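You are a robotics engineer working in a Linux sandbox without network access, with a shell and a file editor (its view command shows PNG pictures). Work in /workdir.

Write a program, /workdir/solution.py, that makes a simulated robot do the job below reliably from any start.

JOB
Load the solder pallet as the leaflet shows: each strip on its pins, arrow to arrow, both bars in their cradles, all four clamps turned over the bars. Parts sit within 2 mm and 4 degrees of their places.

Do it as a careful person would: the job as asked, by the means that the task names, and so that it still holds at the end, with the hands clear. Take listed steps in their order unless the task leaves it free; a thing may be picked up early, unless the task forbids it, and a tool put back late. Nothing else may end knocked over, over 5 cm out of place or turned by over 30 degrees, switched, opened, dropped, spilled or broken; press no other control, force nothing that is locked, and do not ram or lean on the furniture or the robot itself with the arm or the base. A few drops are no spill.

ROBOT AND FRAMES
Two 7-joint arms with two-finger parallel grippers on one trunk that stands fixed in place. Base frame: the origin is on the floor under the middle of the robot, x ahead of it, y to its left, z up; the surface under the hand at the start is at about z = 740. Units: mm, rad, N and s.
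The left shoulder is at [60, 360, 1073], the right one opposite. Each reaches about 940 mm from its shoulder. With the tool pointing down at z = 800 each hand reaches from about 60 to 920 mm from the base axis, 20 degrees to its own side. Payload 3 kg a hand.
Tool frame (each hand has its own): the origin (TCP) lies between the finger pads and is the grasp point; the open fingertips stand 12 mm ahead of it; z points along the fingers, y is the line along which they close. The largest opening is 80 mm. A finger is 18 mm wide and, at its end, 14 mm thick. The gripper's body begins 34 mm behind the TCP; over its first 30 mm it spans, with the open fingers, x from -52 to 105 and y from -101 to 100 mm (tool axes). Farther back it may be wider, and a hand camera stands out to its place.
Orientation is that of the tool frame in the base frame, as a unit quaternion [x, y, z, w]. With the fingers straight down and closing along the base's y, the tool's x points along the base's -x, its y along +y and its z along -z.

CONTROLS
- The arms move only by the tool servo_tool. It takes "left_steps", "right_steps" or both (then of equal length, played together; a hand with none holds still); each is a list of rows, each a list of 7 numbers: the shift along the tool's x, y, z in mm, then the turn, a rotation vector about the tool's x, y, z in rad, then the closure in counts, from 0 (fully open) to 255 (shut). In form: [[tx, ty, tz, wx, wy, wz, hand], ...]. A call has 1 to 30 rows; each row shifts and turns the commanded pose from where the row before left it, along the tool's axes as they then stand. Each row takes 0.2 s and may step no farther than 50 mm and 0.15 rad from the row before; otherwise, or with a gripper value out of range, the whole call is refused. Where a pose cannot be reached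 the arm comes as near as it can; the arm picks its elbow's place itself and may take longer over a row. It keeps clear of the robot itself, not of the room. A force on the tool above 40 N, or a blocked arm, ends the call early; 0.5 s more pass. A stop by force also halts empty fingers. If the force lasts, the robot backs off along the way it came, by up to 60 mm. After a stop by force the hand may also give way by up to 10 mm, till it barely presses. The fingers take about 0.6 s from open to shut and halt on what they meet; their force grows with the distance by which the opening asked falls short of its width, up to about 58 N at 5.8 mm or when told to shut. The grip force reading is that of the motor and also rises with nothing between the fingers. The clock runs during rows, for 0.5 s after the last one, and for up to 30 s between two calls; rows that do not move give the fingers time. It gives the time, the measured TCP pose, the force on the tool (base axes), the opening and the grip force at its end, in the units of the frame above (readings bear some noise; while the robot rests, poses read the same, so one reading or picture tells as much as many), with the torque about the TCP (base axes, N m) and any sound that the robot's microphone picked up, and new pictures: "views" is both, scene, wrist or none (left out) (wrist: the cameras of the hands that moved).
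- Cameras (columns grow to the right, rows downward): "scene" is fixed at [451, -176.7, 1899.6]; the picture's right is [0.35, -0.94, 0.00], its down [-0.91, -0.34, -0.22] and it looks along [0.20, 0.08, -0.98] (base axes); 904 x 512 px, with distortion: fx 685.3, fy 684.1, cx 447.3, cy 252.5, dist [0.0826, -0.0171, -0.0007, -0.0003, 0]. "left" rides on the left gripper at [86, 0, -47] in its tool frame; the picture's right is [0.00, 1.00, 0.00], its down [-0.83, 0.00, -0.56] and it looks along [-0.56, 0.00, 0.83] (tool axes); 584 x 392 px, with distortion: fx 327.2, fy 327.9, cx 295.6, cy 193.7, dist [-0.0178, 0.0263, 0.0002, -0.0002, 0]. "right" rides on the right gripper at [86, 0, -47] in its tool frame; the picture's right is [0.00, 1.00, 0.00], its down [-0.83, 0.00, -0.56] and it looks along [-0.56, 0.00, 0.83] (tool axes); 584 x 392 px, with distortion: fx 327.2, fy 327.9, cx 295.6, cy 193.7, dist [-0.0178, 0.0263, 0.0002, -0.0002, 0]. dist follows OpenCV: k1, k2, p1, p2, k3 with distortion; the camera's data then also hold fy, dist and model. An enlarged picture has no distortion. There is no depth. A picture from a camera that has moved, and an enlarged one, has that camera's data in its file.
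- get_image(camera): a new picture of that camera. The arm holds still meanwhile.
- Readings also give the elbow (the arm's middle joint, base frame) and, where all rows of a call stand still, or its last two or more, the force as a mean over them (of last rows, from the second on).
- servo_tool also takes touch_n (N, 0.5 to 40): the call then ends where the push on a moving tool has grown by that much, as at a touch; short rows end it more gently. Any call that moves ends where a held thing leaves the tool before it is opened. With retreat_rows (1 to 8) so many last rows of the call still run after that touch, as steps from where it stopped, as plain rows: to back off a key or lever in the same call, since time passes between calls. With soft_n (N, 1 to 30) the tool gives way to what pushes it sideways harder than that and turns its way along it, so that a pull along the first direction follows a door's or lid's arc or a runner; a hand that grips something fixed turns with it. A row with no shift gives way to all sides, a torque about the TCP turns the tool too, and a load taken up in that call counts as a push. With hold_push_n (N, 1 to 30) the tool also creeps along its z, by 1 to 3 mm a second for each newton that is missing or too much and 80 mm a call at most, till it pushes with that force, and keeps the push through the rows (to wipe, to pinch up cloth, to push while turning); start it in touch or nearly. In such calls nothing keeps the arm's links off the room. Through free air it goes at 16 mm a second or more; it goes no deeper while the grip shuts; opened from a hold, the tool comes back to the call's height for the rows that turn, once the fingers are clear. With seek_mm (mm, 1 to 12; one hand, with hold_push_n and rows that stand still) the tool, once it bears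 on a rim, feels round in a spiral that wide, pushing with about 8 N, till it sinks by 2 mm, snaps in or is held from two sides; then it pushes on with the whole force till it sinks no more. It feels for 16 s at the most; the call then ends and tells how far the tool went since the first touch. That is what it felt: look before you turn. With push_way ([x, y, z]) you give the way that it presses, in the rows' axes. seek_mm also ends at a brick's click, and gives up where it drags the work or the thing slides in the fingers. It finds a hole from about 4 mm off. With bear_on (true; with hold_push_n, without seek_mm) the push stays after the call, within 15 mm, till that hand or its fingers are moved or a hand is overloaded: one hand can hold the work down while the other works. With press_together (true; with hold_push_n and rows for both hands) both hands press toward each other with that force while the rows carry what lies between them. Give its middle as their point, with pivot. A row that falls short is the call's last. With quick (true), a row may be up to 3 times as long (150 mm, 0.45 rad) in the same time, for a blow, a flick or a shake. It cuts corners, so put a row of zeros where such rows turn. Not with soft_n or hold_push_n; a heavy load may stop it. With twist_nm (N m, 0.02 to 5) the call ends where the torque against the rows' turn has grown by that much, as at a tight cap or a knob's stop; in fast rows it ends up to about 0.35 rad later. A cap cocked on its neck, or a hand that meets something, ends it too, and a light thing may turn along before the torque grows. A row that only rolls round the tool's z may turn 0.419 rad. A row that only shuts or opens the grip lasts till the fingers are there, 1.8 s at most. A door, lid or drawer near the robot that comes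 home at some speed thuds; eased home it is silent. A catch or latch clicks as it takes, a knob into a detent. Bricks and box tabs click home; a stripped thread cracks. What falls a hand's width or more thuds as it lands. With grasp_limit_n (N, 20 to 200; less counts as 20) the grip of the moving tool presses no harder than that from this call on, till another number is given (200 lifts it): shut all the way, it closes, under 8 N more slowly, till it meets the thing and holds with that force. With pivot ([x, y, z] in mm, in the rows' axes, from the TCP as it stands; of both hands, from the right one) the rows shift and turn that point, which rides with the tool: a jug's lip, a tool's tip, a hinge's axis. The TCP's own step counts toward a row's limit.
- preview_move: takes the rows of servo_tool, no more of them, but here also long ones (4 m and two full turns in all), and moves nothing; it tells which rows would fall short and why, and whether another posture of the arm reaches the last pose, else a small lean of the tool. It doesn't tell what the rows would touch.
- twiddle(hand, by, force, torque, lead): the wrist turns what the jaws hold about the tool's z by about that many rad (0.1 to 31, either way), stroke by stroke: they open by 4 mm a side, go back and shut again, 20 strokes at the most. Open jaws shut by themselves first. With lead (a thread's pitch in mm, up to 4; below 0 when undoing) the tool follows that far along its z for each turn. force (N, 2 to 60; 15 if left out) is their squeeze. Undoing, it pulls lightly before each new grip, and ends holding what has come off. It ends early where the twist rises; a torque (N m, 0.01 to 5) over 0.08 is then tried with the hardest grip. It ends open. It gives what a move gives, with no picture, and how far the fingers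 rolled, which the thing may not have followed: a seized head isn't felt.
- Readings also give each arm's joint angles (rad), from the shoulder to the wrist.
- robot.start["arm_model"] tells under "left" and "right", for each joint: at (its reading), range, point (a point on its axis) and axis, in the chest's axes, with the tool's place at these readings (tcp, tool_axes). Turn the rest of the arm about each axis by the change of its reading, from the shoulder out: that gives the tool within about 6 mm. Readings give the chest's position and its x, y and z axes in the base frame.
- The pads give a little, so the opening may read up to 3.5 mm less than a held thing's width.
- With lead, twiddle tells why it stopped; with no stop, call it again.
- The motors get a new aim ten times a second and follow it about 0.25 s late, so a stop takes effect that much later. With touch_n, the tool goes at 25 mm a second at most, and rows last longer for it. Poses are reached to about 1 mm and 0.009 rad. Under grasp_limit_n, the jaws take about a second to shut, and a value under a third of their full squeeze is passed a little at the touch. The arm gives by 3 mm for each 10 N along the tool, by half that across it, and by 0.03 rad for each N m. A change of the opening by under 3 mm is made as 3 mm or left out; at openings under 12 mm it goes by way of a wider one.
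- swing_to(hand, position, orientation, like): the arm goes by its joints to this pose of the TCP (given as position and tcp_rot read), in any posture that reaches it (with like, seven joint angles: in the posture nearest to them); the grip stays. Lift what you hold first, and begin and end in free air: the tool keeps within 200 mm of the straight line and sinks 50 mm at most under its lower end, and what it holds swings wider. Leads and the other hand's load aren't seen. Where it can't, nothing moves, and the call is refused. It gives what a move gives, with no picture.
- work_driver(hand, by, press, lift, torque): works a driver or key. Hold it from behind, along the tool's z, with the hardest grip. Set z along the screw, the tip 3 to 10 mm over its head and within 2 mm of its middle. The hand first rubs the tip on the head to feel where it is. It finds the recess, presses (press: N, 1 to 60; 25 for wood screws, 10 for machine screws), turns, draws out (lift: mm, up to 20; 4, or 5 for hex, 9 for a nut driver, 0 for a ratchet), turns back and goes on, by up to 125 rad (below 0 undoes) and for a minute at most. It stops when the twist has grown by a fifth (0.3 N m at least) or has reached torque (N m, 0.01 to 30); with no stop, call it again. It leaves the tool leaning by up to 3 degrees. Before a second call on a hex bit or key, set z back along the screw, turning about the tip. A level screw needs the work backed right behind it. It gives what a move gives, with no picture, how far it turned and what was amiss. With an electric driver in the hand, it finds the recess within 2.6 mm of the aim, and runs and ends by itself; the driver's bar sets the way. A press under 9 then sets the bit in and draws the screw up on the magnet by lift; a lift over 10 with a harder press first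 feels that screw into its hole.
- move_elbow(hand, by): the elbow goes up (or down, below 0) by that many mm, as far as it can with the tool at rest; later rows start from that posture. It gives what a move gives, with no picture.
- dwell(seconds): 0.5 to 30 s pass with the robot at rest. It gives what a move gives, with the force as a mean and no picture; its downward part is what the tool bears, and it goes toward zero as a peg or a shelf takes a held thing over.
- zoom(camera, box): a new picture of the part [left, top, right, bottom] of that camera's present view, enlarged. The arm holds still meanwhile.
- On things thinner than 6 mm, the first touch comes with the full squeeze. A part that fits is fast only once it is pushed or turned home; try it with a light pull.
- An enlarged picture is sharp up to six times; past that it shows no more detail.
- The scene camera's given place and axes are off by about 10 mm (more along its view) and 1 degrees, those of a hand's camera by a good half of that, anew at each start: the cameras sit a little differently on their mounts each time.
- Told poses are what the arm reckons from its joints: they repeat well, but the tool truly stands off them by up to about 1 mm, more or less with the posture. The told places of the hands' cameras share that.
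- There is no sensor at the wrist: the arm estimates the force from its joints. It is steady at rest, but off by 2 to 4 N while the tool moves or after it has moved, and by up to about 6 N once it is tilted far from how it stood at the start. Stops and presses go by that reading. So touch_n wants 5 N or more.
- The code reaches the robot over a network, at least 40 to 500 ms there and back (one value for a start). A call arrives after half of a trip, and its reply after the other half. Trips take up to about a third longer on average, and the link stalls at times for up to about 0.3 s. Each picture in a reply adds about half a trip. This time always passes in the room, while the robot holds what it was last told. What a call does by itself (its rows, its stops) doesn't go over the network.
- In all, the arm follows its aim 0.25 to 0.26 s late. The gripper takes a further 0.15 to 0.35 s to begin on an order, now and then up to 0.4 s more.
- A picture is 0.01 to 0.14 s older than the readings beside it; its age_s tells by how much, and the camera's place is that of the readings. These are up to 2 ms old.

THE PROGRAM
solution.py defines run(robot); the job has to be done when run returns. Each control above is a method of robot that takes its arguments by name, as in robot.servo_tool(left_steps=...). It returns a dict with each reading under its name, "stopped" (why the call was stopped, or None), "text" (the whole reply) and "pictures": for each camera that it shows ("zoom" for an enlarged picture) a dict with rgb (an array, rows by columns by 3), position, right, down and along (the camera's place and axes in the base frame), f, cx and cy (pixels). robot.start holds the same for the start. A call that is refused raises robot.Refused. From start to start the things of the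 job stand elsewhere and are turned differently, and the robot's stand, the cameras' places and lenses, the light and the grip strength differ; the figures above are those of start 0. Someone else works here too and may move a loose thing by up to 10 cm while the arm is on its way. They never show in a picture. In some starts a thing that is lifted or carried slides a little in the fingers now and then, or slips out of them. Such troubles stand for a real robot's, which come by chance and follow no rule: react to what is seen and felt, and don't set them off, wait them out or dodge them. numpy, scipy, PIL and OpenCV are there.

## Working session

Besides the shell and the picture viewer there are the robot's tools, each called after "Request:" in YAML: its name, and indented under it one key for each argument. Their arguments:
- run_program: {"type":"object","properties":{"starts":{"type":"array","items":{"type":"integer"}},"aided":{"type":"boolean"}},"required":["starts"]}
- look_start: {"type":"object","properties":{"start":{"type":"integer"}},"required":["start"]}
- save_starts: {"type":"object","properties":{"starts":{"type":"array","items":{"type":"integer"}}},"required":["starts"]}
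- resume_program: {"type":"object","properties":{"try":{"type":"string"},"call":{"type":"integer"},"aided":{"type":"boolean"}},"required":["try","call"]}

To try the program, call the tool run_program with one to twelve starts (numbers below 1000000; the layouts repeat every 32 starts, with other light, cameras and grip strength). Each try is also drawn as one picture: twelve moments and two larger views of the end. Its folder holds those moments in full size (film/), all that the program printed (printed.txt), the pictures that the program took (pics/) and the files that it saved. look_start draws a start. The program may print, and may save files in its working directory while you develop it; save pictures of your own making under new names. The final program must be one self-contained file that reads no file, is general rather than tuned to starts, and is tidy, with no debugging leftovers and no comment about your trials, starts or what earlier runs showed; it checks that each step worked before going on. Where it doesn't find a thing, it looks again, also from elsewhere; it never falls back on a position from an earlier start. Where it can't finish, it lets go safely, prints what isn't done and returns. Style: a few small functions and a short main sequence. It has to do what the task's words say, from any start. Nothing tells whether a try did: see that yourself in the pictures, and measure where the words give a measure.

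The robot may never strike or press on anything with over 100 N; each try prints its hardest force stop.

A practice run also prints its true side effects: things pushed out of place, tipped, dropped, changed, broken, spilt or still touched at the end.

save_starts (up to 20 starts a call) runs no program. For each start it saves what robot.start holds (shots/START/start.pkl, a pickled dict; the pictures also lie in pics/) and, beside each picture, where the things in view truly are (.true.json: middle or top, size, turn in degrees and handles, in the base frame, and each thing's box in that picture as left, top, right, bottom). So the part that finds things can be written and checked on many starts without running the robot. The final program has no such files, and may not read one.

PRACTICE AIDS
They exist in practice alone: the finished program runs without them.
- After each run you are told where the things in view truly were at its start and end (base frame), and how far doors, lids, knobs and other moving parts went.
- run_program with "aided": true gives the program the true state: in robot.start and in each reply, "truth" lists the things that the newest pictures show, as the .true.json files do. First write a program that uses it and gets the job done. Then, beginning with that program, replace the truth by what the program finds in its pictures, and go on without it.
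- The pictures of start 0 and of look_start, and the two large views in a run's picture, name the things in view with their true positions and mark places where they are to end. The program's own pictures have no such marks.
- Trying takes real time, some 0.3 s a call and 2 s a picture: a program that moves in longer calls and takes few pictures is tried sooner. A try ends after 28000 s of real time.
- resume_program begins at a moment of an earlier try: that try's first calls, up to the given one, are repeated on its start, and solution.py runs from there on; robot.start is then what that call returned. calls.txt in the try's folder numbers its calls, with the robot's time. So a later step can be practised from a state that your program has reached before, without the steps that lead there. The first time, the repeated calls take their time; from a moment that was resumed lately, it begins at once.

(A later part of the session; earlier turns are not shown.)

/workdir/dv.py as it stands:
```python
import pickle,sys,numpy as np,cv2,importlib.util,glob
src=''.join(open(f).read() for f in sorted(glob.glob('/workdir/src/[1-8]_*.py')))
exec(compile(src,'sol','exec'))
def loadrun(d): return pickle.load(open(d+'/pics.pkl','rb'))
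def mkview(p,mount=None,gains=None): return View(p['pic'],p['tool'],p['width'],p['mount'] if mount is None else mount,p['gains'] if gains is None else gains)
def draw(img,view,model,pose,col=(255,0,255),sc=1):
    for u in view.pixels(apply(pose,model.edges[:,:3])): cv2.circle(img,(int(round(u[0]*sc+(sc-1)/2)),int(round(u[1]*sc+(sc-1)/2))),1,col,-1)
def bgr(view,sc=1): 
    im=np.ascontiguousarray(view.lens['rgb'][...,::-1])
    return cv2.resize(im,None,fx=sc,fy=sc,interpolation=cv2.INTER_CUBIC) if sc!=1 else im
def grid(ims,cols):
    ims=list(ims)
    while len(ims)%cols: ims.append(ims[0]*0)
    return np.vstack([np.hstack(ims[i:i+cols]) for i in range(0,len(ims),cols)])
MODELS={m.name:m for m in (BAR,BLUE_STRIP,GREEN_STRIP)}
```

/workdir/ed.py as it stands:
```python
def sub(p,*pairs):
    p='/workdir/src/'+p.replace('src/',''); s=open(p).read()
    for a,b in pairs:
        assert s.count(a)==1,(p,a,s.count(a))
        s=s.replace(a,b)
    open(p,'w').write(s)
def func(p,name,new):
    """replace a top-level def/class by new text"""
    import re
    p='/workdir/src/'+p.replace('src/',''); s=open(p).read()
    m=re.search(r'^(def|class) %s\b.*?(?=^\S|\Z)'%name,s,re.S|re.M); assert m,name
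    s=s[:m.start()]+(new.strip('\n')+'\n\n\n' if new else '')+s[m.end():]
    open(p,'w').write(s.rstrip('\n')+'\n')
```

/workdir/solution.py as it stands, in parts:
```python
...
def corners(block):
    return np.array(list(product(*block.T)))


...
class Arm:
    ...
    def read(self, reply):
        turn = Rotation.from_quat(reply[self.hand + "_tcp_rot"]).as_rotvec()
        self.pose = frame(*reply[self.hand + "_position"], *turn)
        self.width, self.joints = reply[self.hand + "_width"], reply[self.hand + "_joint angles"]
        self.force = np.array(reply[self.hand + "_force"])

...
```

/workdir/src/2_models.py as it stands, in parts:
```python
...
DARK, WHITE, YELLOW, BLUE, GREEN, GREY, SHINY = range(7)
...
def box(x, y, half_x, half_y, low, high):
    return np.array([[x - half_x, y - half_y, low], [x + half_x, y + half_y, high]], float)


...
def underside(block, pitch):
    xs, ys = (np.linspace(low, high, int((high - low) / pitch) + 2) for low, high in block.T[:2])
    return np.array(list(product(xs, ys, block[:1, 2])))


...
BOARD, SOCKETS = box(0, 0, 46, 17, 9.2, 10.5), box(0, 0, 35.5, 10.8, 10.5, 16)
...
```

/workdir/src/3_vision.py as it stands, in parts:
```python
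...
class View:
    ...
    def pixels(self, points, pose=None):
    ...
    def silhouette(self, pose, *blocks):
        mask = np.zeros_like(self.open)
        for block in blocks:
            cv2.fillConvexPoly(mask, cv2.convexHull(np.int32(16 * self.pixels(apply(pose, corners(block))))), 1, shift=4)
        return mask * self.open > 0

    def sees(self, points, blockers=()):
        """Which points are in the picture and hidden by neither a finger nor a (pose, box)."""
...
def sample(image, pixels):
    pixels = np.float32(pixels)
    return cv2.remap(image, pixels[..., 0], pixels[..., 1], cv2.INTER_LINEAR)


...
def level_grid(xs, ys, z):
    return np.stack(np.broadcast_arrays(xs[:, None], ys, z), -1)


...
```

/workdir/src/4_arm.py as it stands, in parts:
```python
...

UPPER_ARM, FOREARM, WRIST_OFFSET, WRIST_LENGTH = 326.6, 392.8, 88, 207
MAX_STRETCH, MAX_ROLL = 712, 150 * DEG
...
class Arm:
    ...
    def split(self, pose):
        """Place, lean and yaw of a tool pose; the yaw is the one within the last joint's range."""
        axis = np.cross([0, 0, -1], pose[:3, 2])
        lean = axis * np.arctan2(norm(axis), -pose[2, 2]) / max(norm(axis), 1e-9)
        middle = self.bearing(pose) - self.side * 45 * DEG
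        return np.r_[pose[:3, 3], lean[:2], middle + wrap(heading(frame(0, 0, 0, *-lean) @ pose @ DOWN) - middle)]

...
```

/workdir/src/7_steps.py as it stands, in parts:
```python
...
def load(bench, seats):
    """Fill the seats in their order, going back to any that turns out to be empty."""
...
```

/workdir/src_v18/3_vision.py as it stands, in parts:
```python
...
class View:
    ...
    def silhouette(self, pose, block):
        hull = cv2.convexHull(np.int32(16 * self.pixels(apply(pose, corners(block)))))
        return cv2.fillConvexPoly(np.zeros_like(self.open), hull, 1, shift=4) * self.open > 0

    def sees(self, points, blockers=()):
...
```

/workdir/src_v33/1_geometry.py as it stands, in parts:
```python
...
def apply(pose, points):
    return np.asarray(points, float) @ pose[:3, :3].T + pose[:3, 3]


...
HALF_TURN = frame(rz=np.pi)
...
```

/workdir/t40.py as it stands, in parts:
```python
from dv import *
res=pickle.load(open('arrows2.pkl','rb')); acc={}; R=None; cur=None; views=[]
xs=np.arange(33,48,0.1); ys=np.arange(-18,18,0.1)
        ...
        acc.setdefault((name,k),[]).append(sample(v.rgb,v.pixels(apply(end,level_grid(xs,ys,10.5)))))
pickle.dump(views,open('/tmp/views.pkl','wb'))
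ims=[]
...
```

View /workdir/pics/t6.png

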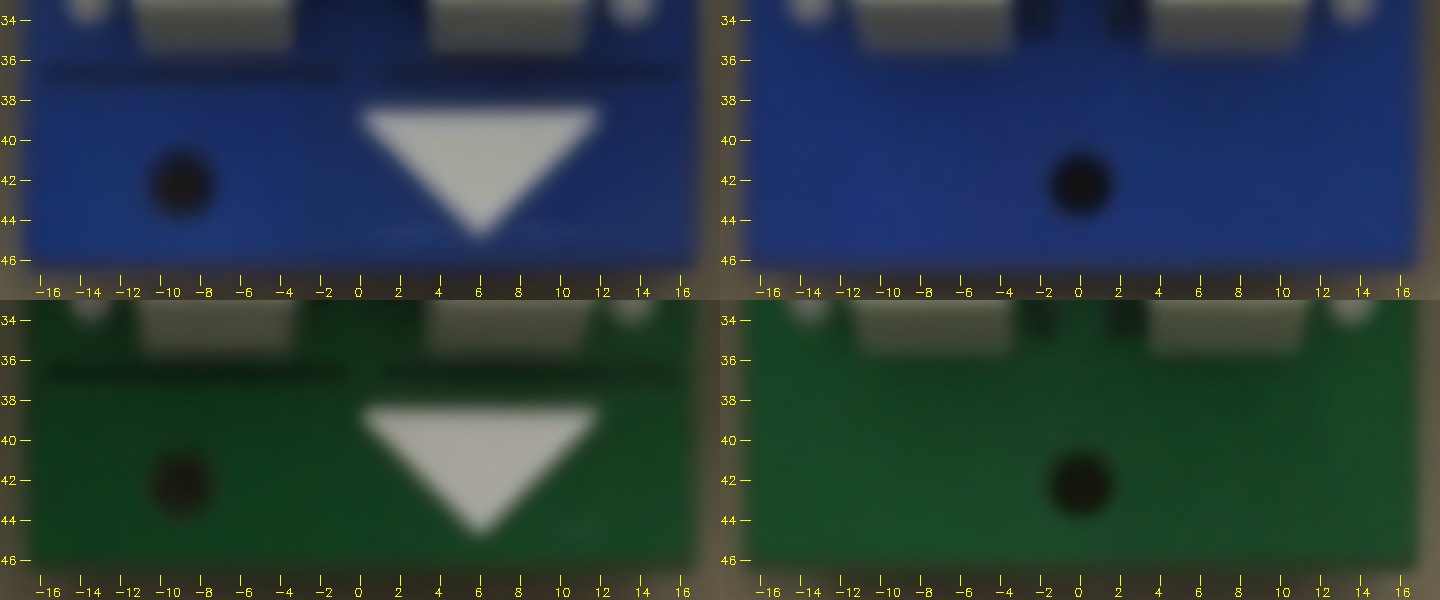

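```bash
cd /workdir; cat > t41.py <<'E'
from dv import *
def lead2(view,pose):
    patch = underside(box(41.5, 0, 3, 14.5, BOARD[1, 2], 0), 0.5)
    x, y, _ = patch.T
    arrow_end = 3 * (x + abs(y - 6) < 44.6) - 1 * (np.hypot(x - 42, y + 9) < 1.6)
    plain_end = np.hypot(x - 42, y) < 1.6
    lead = 0
    for end, sign in ((pose, 1), (pose @ HALF_TURN, -1)):
        seen = view.sees(apply(end, patch), [(end, SOCKETS + [[-1, -1, 0], [1, 1, 0.5]])])
        if seen.mean() > 0.3:
            light = sample(view.rgb, view.pixels(apply(end, patch[seen]))[None])[0].sum(1)
            marked, plain = (norm(terms @ np.linalg.lstsq(terms, light, rcond=None)[0] - light)
                             for terms in (np.c_[patch, y * y, marks][seen] for marks in (arrow_end, plain_end)))
            lead += sign * seen.mean() * np.log(plain / marked)
    return lead
res=pickle.load(open('arrows2.pkl','rb')); V=pickle.load(open('/tmp/views.pkl','rb')); rows=[]
for r,p in zip(res,V):
    v=mkview(p); rows.append((r[4],lead2(v,r[3]),r[5]))
rows=np.array(rows); close=rows[:,2]>1.2
print('close',close.sum(),'far',(~close).sum())
for nm,m in (('close',close),('far',~close)):
    print(nm,'old |lead| pct',np.percentile(abs(rows[m,0]),[0,1,5,20,50]).round(1),'new',np.percentile(abs(rows[m,1]),[0,1,5,20,50]).round(2))
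bad=[k for k in range(len(rows)) if rows[k,0]*rows[k,1]<=0 or abs(rows[k,1])<(0.15 if close[k] else 0.06)]
ims=[]
for k in bad[:24]:
    v=mkview(V[k]); im=np.uint8(np.clip(1.5*sample(v.rgb,v.pixels(apply(res[k][3],level_grid(np.arange(52,-52,-0.3),np.arange(24,-24,-0.3),10.5)))),0,255))[...,::-1].copy()
    cv2.putText(im,'%.0f %.2f s%.1f'%tuple(rows[k]),(0,12),0,0.45,(0,255,255)); cv2.putText(im,'%s %d'%(res[k][0][5:],res[k][1]),(0,342),0,0.42,(0,255,255)); ims.append(im)
print(len(bad)); cv2.imwrite('pics/t6.png',grid(ims,8))
E
python3 t41.py
```

```text
close 307 far 124
close old |lead| pct [ 7.9 12.  23.6 29.8 35. ] new [0.02 0.07 0.23 0.66 0.96]
far old |lead| pct [  2.1   5.   23.9  85.6 115. ] new [0.   0.1  0.18 0.32 0.68]
17
```

View /workdir/pics/t6.png

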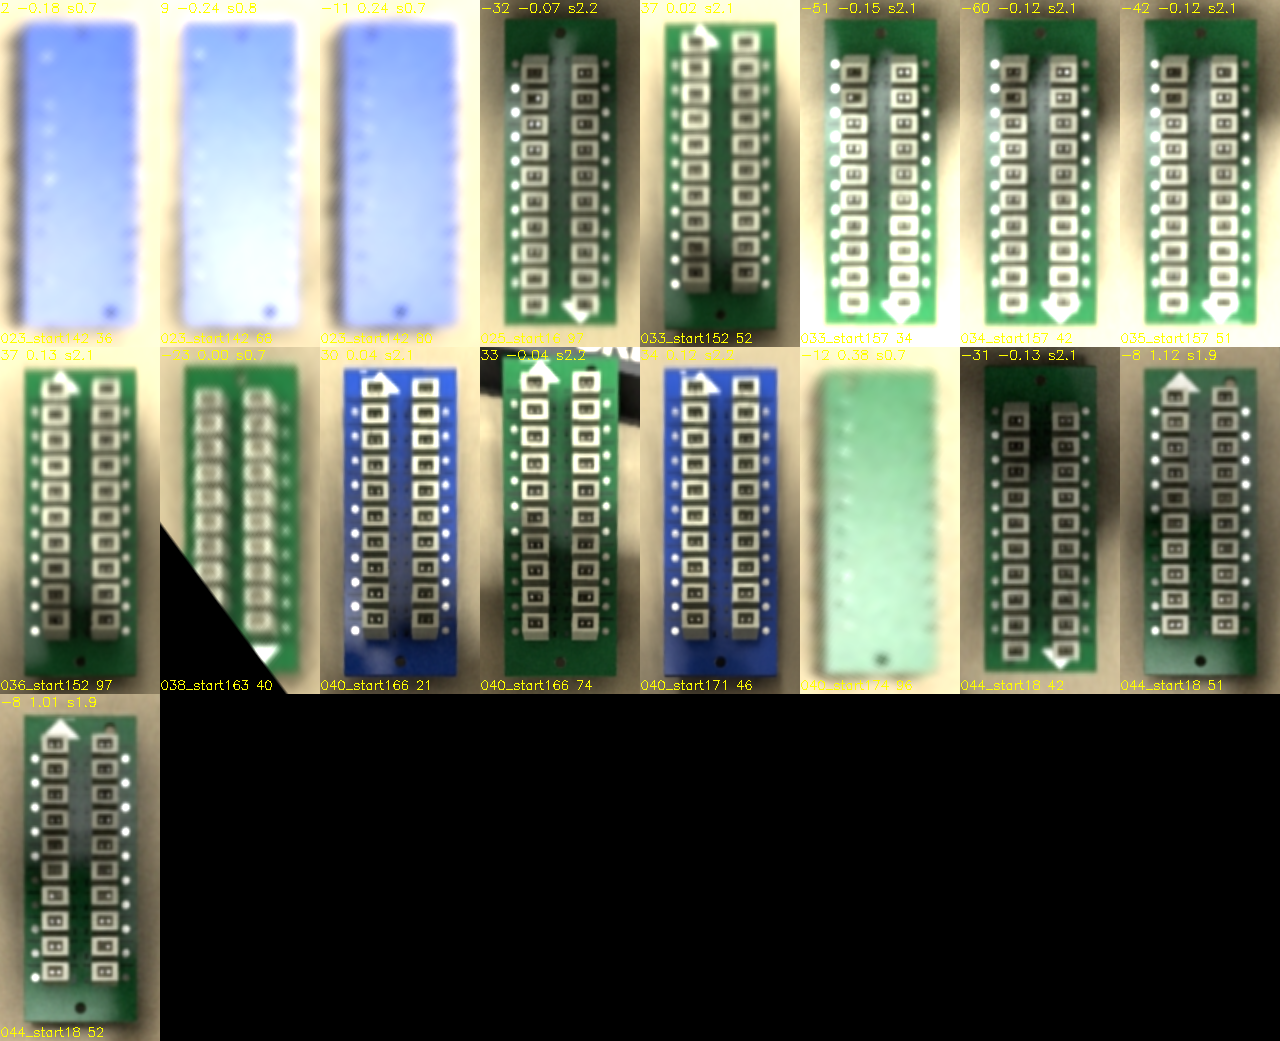

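```bash
cd /workdir; cat > t42.py <<'E'
from dv import *
def ends(view,pose):
    patch = underside(box(42, 3, 3, 12, BOARD[1, 2], 0), 0.5)
    x, y, _ = patch.T
    terms = np.c_[x + abs(y - 6) < 44.6, patch, y * y]; out=[]
    for end, sign in ((pose, 1), (pose @ HALF_TURN, -1)):
        seen = view.sees(apply(end, patch), [(end, SOCKETS + [[-1, -1, 0], [1, 1, 0.5]])])
        n=terms[seen,0].sum()
        if n >= 8:
            white = sample(view.shades[WHITE], view.pixels(apply(end, patch[seen]))[None])[0]
            out+=[np.linalg.lstsq(terms[seen], white, rcond=None)[0][0],n/terms[:,0].sum()]
        else: out+=[np.nan,0]
    return out
res=pickle.load(open('arrows2.pkl','rb')); V=pickle.load(open('/tmp/views.pkl','rb')); rows=[]
for r,p in zip(res,V):
    sg=np.sign(r[4])*(-1 if '044_start18' in r[0] and r[1] in (51,52) else 1)
    if r[5]<1 and abs(r[4])<13: continue
    v=mkview(p); rows.append((*ends(v,r[3] if sg>0 else r[3]@HALF_TURN),r[5]))
rows=np.array(rows); close=rows[:,4]>1.2
for nm,m in (('close',close),('far',~close)):
  for lo,hi in ((0.001,0.3),(0.3,0.7),(0.7,1.1)):
    for k,w in ((0,'arrow'),(2,'plain')):
        s=m&(rows[:,k+1]>lo)&(rows[:,k+1]<=hi)
        if s.any(): print(nm,lo,w,s.sum(),np.percentile(rows[s,k],[0,2,10,50,90,98,100]).round(0))
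lead=np.nan_to_num((rows[:,0]-25)*rows[:,1])-np.nan_to_num((rows[:,2]-25)*rows[:,3]); print(np.sort(lead[close])[:8].round(),np.sort(lead[~close])[:8].round())
E
python3 t42.py
```

```text
close 0.001 arrow 156 [ 10.  39.  54. 102. 134. 147. 151.]
close 0.001 plain 58 [-11.  -8.  -6.  -3.  -0.   1.   7.]
close 0.3 arrow 5 [ 54.  57.  68.  92.  99. 100. 100.]
close 0.3 plain 8 [-9. -9. -8. -5. -1. -0. -0.]
close 0.7 arrow 106 [ 53.  60.  69. 101. 150. 167. 174.]
close 0.7 plain 229 [-18.  -7.  -3.   1.   4.  11.  14.]
far 0.001 arrow 7 [33. 33. 36. 44. 59. 63. 64.]
far 0.001 plain 7 [-5. -5. -5. -3.  7. 12. 14.]
far 0.3 arrow 6 [ 40.  41.  45.  62.  87. 101. 105.]
far 0.3 plain 10 [-12. -11. -10.  -5.  10.  15.  16.]
far 0.7 arrow 105 [ 35.  51.  55.  81. 109. 120. 141.]
far 0.7 plain 88 [-11.  -7.  -2.   3.  11.  14.  17.]
[16. 16. 18. 21. 21. 22. 22. 23.] [24. 25. 27. 27. 28. 28. 29. 29.]
```

```bash
cd /workdir; python3 - <<'E'
from ed import *
func('src/3_vision.py','arrow_lead','''
def arrow_lead(view, pose):
    """Above 0 if a strip's white arrow is at the pose's +x end, below 0 if it is at the other."""
    patch = underside(box(42, 3, 3, 12, BOARD[1, 2], 0), 0.5)
    x, y, _ = patch.T
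    arrow, sheen = x + abs(y - 6) < 44.6, np.c_[patch, y * y]
    lead = 0
    for end, sign in ((pose, 1), (pose @ HALF_TURN, -1)):
        seen = view.sees(apply(end, patch), [(end, SOCKETS + [[-1, -1, 0], [1, 1, 0.5]])])
        if arrow[seen].sum() >= 8:
            white = sample(view.shades[WHITE], view.pixels(apply(end, patch[seen]))[None])[0]
            contrast = np.linalg.lstsq(np.c_[arrow, sheen][seen], white, rcond=None)[0][0]
            lead += sign * seen[arrow].mean() * (contrast - 26)
    return lead
''')
E
sed -i 's/^TOSS={6.*/TOSS={}/' src/9_dev.py; grep -n "^TOSS\|^DROP\|^FORCE\|^SKEW\|^RESUME" src/9_dev.py | cut -c1-60; ./build.sh final; awk 'length>120{print FILENAME": "FNR": "length}' solution.py; python3 -m pyflakes solution.py 2>&1 | head; python3 - <<'E'
import ast,re
s=open('/workdir/solution.py').read(); t=ast.parse(s)
names=set()
for n in ast.walk(t):
    if isinstance(n,(ast.FunctionDef,ast.ClassDef)): names.add(n.name)
    if isinstance(n,ast.Name) and isinstance(n.ctx,ast.Store): names.add(n.id)
    if isinstance(n,ast.Attribute) and isinstance(n.ctx,ast.Store): names.add(n.attr)
    if isinstance(n,ast.alias): names.add(n.asname or n.name)
    if isinstance(n,ast.arg): names.add(n.arg)
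print([n for n in names if len(re.findall(r'\b%s\b'%re.escape(n),s))<2])
print(sorted([(n.end_lineno-n.lineno+1,n.name) for n in ast.walk(t) if isinstance(n,ast.FunctionDef)])[-8:])
E
grep -n -B3 "^# -----" solution.py | grep -v "^--" | awk -F'[-:]' '{print}' | cut -c1-60 | head -50
```

```text
85:TOSS={}
100:DROP=False; _DROPPED=set(); _RNG=np.random.default_rng(i
114:RESUME=None
118:FORCE=None
131:SKEW=None
1444 solution.py
solution.py: 258: 121
python3.13: No module named pyflakes
['run', 'FOREARM', 'UPPER_ARM']
[(21, 'calibrate'), (21, 'fit_part'), (22, 'close_clamp'), (23, 'match_edges'), (24, 'plan_drag'), (25, 'pick'), (29, 'seat_part'), (33, 'candidates')]
19-DEG = np.pi / 180
20-
21-
22:# -------------------------------------------------------
61-EITHER_WAY = (np.eye(4), HALF_TURN)
62-
63-
64:# -------------------------------------------------------
218-               for model, x in zip((BLUE_STRIP, GREEN_ST
219-SEATS = STRIP_SEATS + [Part(BAR, frame(x, 0, CRADLE_FLOO
220-
221:# ------------------------------------------------------
553-    best = max(fits, key=lambda fit: fit.evidence)
554-    return best.pose if best.outline > 0.6 else None
555-
556:# ------------------------------------------------------
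692-        return self.held is not None
693-
694-
695:# ------------------------------------------------------
829-    return min(bench.arms, key=lambda arm: (arm.held is 
830-
831-
832:# ------------------------------------------------------
1006-    depth = np.maximum.accumulate(cv2.dilate(standing, 
1007-    bench.backdrop = TABLE + np.minimum(2.0 * depth, 28
1008-
1009:# -----------------------------------------------------
1130-    others = chain((plan_staging(bench, part, seat) for
1131-    return min(direct, key=lambda carry: carry.cost) if
1132-
1133:# -----------------------------------------------------
1345-            check_seats(bench)
1346-
1347-
1348:# -----------------------------------------------------
1412-    raise Unfinished("a clamp could not be turned over 
1413-
1414-
1415:# -----------------------------------------------------
```

```bash
cd /workdir; python3 - <<'E'
from ed import *
sub('src/4_arm.py',("UPPER_ARM, FOREARM, WRIST_OFFSET, WRIST_LENGTH = 326.6, 392.8, 88, 207","WRIST_OFFSET, WRIST_LENGTH = 88, 207"))
sub('src/3_vision.py',("            cv2.fillConvexPoly(mask, cv2.convexHull(np.int32(16 * self.pixels(apply(pose, corners(block))))), 1, shift=4)\n",
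"            hull = cv2.convexHull(np.int32(16 * self.pixels(apply(pose, corners(block)))))\n            cv2.fillConvexPoly(mask, hull, 1, shift=4)\n"))
import glob
for f in sorted(glob.glob('src/[2-8]_*.py')):
    s=open(f).read(); open(f,'w').write('\n\n'+s.strip('\n')+'\n')
s=open('src/1_geometry.py').read(); open('src/1_geometry.py','w').write(s.rstrip('\n')+'\n')
E
./build.sh final; awk 'length>120{print FILENAME": "FNR": "length}' solution.py; python3 - <<'E'
import re
s=open('/workdir/solution.py').read()
print(len(re.findall(r'\n\n\n\n',s)), len(re.findall(r'\S\n\n# -----',s)))
print([l for l in s.split('\n') if re.search(r'open\(|pickle|truth|trial|debug|start \d|print',l) and 'footprint' not in l and 'in_the_open' not in l])
print([l.strip() for l in s.split('\n') if l.strip().startswith('#') and '-----' not in l])
E
rm -rf src_v45; cp -r src src_v45; md5sum solution.py
```

```text
1449 solution.py
0 0
['    """Whether the table shows along both sides of the part, as it does not for a print on the leaflet."""', '    """Whether mostly table or pallet surrounds the part, as it does not for a print on the leaflet."""', '    print("Not done: " + "; ".join(undone) if undone else "The pallet is loaded and clamped.")', '        print("Stopped:", problem)']
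["# Where each part belongs, in the pallet's frame and in the leaflet's order.", "# Points on the gripper's body and camera that come nearest to things, in the tool frame.", "# From the pallet's middle: how far the free room extends sideways and backwards, and the lane in front.", "# A clamp's wing may now hide the bar's end; the cradles only let it down if it is right."]
0749e6b6369c305c1f8c67dc7906dce1  solution.py
```

Request:
run_program:
  starts: [201,206,210,215]

```text
start 201: the program ran to its end; ended at 570 s after 243 calls; force stops 0; side effects: none; picture: runs/045_start201/film.png
truly, at the start (base frame, mm): green socket strip middle [724.0, 32.0, 748.0], turned -175.0 degrees; green socket strip middle [805.0, -410.0, 748.0], turned 85.0 degrees; green socket strip middle [629.0, -4.0, 748.0], turned -21.0 degrees; blue socket strip middle [514.0, -612.0, 748.0], turned -121.0 degrees; blue socket strip middle [615.0, 193.0, 748.0], turned -98.0 degrees; blue socket strip middle [630.0, -418.0, 748.0], turned 85.0 degrees; hold-down bar middle [505.0, -75.0, 749.0], turned 98.0 degrees; hold-down bar middle [819.0, -523.0, 749.0], turned 32.0 degrees; front right turn clamp middle [608.0, -339.0, 774.0], turned to 0.0 degrees (shut 0.0, open 90.0); back right turn clamp middle [728.0, -339.0, 774.0], turned to 0.0 degrees (shut 0.0, open 90.0); black solder pallet middle [665.0, -220.0, 752.0], turned -90.0 degrees; front left turn clamp middle [608.0, -101.0, 774.0], turned to 0.0 degrees (shut 0.0, open 90.0); back left turn clamp middle [728.0, -101.0, 774.0], turned to 0.0 degrees (shut 0.0, open 90.0)
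truly, at the end (base frame, mm): green socket strip middle [602.0, -277.0, 751.0], turned -91.0 degrees; green socket strip middle [602.0, -219.0, 751.0], turned -91.0 degrees; green socket strip middle [603.0, -161.0, 751.0], turned -91.0 degrees; blue socket strip middle [721.0, -279.0, 751.0], turned -91.0 degrees; blue socket strip middle [722.0, -221.0, 751.0], turned -91.0 degrees; blue socket strip middle [723.0, -163.0, 751.0], turned -91.0 degrees; hold-down bar middle [722.0, -221.0, 769.0], turned 89.0 degrees; hold-down bar middle [602.0, -219.0, 769.0], turned 89.0 degrees; front right turn clamp middle [600.0, -335.0, 774.0], turned to 90.0 degrees (shut 0.0, open 90.0); back right turn clamp middle [720.0, -337.0, 774.0], turned to 90.0 degrees (shut 0.0, open 90.0)
truly, parts that move: front right turn clamp turns from 0 (shut) to 90 (open) degrees: 0 at the start, 0 to 90 on the way, 90 at the end; back right turn clamp turns from 0 (shut) to 90 (open) degrees: 0 at the start, 0 to 90 on the way, 90 at the end; front left turn clamp turns from 0 (shut) to 90 (open) degrees: 0 at the start, 0 to 90 on the way, 90 at the end; back left turn clamp turns from 0 (shut) to 90 (open) degrees: 0 at the start, 0 to 90 on the way, 90 at the end
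The pallet is loaded and clamped.

start 206: the program ran to its end; ended at 686 s after 261 calls; force stops 0; side effects: none; picture: runs/045_start206/film.png
truly, at the start (base frame, mm): green socket strip middle [764.0, 201.0, 748.0], turned -97.0 degrees; green socket strip middle [780.0, -525.0, 748.0], turned -128.0 degrees; green socket strip middle [769.0, -30.0, 748.0], turned 105.0 degrees; blue socket strip middle [628.0, -509.0, 748.0], turned 95.0 degrees; blue socket strip middle [691.0, 83.0, 748.0], turned 172.0 degrees; blue socket strip middle [481.0, -436.0, 748.0], turned -162.0 degrees; hold-down bar middle [510.0, -119.0, 749.0], turned 88.0 degrees; hold-down bar middle [610.0, -698.0, 749.0], turned -99.0 degrees; front right turn clamp middle [608.0, -389.0, 774.0], turned to 0.0 degrees (shut 0.0, open 90.0); back right turn clamp middle [728.0, -389.0, 774.0], turned to 0.0 degrees (shut 0.0, open 90.0); black solder pallet middle [665.0, -270.0, 752.0], turned -90.0 degrees; front left turn clamp middle [608.0, -151.0, 774.0], turned to 0.0 degrees (shut 0.0, open 90.0); back left turn clamp middle [728.0, -151.0, 774.0], turned to 0.0 degrees (shut 0.0, open 90.0)
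truly, at the end (base frame, mm): green socket strip middle [605.0, -329.0, 751.0], turned -90.0 degrees; green socket strip middle [604.0, -271.0, 751.0], turned -90.0 degrees; green socket strip middle [605.0, -213.0, 751.0], turned -90.0 degrees; blue socket strip middle [725.0, -271.0, 751.0], turned -90.0 degrees; blue socket strip middle [725.0, -212.0, 751.0], turned -90.0 degrees; blue socket strip middle [725.0, -329.0, 751.0], turned -90.0 degrees; hold-down bar middle [725.0, -271.0, 769.0], turned 90.0 degrees; hold-down bar middle [605.0, -271.0, 769.0], turned -90.0 degrees; front right turn clamp middle [605.0, -387.0, 774.0], turned to 90.0 degrees (shut 0.0, open 90.0); sealed lead carton middle [742.0, 666.0, 1000.0], turned -87.0 degrees; back right turn clamp middle [725.0, -387.0, 774.0], turned to 90.0 degrees (shut 0.0, open 90.0); black solder pallet middle [665.0, -271.0, 752.0], turned -90.0 degrees
truly, parts that move: front right turn clamp turns from 0 (shut) to 90 (open) degrees: 0 at the start, 0 to 90 on the way, 90 at the end; back right turn clamp turns from 0 (shut) to 90 (open) degrees: 0 at the start, 0 to 90 on the way, 90 at the end; front left turn clamp turns from 0 (shut) to 90 (open) degrees: 0 at the start, 0 to 90 on the way, 90 at the end; back left turn clamp turns from 0 (shut) to 90 (open) degrees: 0 at the start, 0 to 90 on the way, 90 at the end
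The pallet is loaded and clamped.

start 210: the program ran to its end; ended at 528 s after 239 calls; force stops 0; side effects: none; picture: runs/045_start210/film.png
truly, at the start (base frame, mm): green socket strip middle [624.0, -69.0, 748.0], turned -127.0 degrees; green socket strip middle [852.0, -524.0, 748.0], turned 11.0 degrees; green socket strip middle [607.0, 79.0, 748.0], turned -63.0 degrees; blue socket strip middle [568.0, -590.0, 748.0], turned 162.0 degrees; blue socket strip middle [729.0, -53.0, 748.0], turned 19.0 degrees; blue socket strip middle [707.0, -503.0, 748.0], turned -131.0 degrees; hold-down bar middle [487.0, -5.0, 749.0], turned -105.0 degrees; hold-down bar middle [738.0, -686.0, 749.0], turned 8.0 degrees; front right turn clamp middle [608.0, -389.0, 774.0], turned to 0.0 degrees (shut 0.0, open 90.0); black solder pallet middle [665.0, -270.0, 752.0], turned -90.0 degrees; back right turn clamp middle [728.0, -389.0, 774.0], turned to 0.0 degrees (shut 0.0, open 90.0); front left turn clamp middle [608.0, -151.0, 774.0], turned to 0.0 degrees (shut 0.0, open 90.0); back left turn clamp middle [728.0, -151.0, 774.0], turned to 0.0 degrees (shut 0.0, open 90.0)
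truly, at the end (base frame, mm): green socket strip middle [606.0, -212.0, 751.0], turned -90.0 degrees; green socket strip middle [605.0, -329.0, 751.0], turned -90.0 degrees; green socket strip middle [605.0, -270.0, 751.0], turned -90.0 degrees; blue socket strip middle [725.0, -328.0, 751.0], turned -90.0 degrees; blue socket strip middle [726.0, -213.0, 751.0], turned -90.0 degrees; blue socket strip middle [725.0, -270.0, 751.0], turned -90.0 degrees; hold-down bar middle [725.0, -271.0, 769.0], turned -90.0 degrees; hold-down bar middle [605.0, -270.0, 769.0], turned 90.0 degrees; front right turn clamp middle [605.0, -387.0, 774.0], turned to 90.0 degrees (shut 0.0, open 90.0); sealed lead carton middle [742.0, 666.0, 1000.0], turned -87.0 degrees; back right turn clamp middle [725.0, -387.0, 774.0], turned to 90.0 degrees (shut 0.0, open 90.0); black solder pallet middle [665.0, -270.0, 752.0], turned -90.0 degrees
truly, parts that move: front right turn clamp turns from 0 (shut) to 90 (open) degrees: 0 at the start, 0 to 90 on the way, 90 at the end; back right turn clamp turns from 0 (shut) to 90 (open) degrees: 0 at the start, 0 to 90 on the way, 90 at the end; front left turn clamp turns from 0 (shut) to 90 (open) degrees: 0 at the start, 0 to 90 on the way, 90 at the end; back left turn clamp turns from 0 (shut) to 90 (open) degrees: 0 at the start, 0 to 90 on the way, 90 at the end
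The pallet is loaded and clamped.

start 215: the program ran to its end; ended at 529 s after 256 calls; force stops 0; side effects: none; picture: runs/045_start215/film.png
truly, at the start (base frame, mm): green socket strip middle [489.0, 106.0, 748.0], turned -12.0 degrees; green socket strip middle [688.0, -399.0, 748.0], turned 163.0 degrees; green socket strip middle [741.0, 70.0, 748.0], turned -72.0 degrees; blue socket strip middle [557.0, -404.0, 748.0], turned -115.0 degrees; blue socket strip middle [588.0, 51.0, 748.0], turned -117.0 degrees; blue socket strip middle [503.0, -155.0, 748.0], turned 6.0 degrees; hold-down bar middle [585.0, 269.0, 749.0], turned -173.0 degrees; hold-down bar middle [811.0, -551.0, 749.0], turned -162.0 degrees; front right turn clamp middle [608.0, -289.0, 774.0], turned to 0.0 degrees (shut 0.0, open 90.0); front left turn clamp middle [608.0, -51.0, 774.0], turned to 0.0 degrees (shut 0.0, open 90.0); black solder pallet middle [665.0, -170.0, 752.0], turned -90.0 degrees; back right turn clamp middle [728.0, -289.0, 774.0], turned to 0.0 degrees (shut 0.0, open 90.0); back left turn clamp middle [728.0, -51.0, 774.0], turned to 0.0 degrees (shut 0.0, open 90.0)
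truly, at the end (base frame, mm): green socket strip middle [604.0, -227.0, 751.0], turned -90.0 degrees; green socket strip middle [604.0, -169.0, 751.0], turned -90.0 degrees; green socket strip middle [604.0, -111.0, 751.0], turned -90.0 degrees; blue socket strip middle [724.0, -227.0, 751.0], turned -90.0 degrees; blue socket strip middle [725.0, -112.0, 751.0], turned -90.0 degrees; blue socket strip middle [724.0, -169.0, 751.0], turned -90.0 degrees; hold-down bar middle [604.0, -169.0, 769.0], turned -90.0 degrees; hold-down bar middle [724.0, -170.0, 769.0], turned -90.0 degrees; front right turn clamp middle [604.0, -285.0, 774.0], turned to 90.0 degrees (shut 0.0, open 90.0)
truly, parts that move: front right turn clamp turns from 0 (shut) to 90 (open) degrees: 0 at the start, 0 to 90 on the way, 90 at the end; front left turn clamp turns from 0 (shut) to 90 (open) degrees: 0 at the start, 0 to 90 on the way, 90 at the end; back right turn clamp turns from 0 (shut) to 90 (open) degrees: 0 at the start, 0 to 90 on the way, 90 at the end; back left turn clamp turns from 0 (shut) to 90 (open) degrees: 0 at the start, 0 to 90 on the way, 90 at the end
The pallet is loaded and clamped.
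```

```bash
cd /workdir; ls runs/045_start215/pics | grep png | tail -4; ls runs/045_start215/pics | grep -c png; python3 - <<'E'
import cv2,glob,numpy as np
f=sorted(glob.glob('runs/045_start215/pics/*.png'))
ims=[cv2.resize(cv2.imread(x),(876,588),interpolation=cv2.INTER_CUBIC) for x in (f[-3],f[-2],f[-1])]
e=[x for x in f if 'left' in x or 'right' in x]
ims.append(cv2.resize(cv2.imread(e[3]),(876,588),interpolation=cv2.INTER_CUBIC))
cv2.imwrite('pics/t6.png',np.vstack([np.hstack(ims[:2]),np.hstack(ims[2:])]))
E
```

```text
285_right.png
287_right.png
289_right.png
291_right.png
72
```

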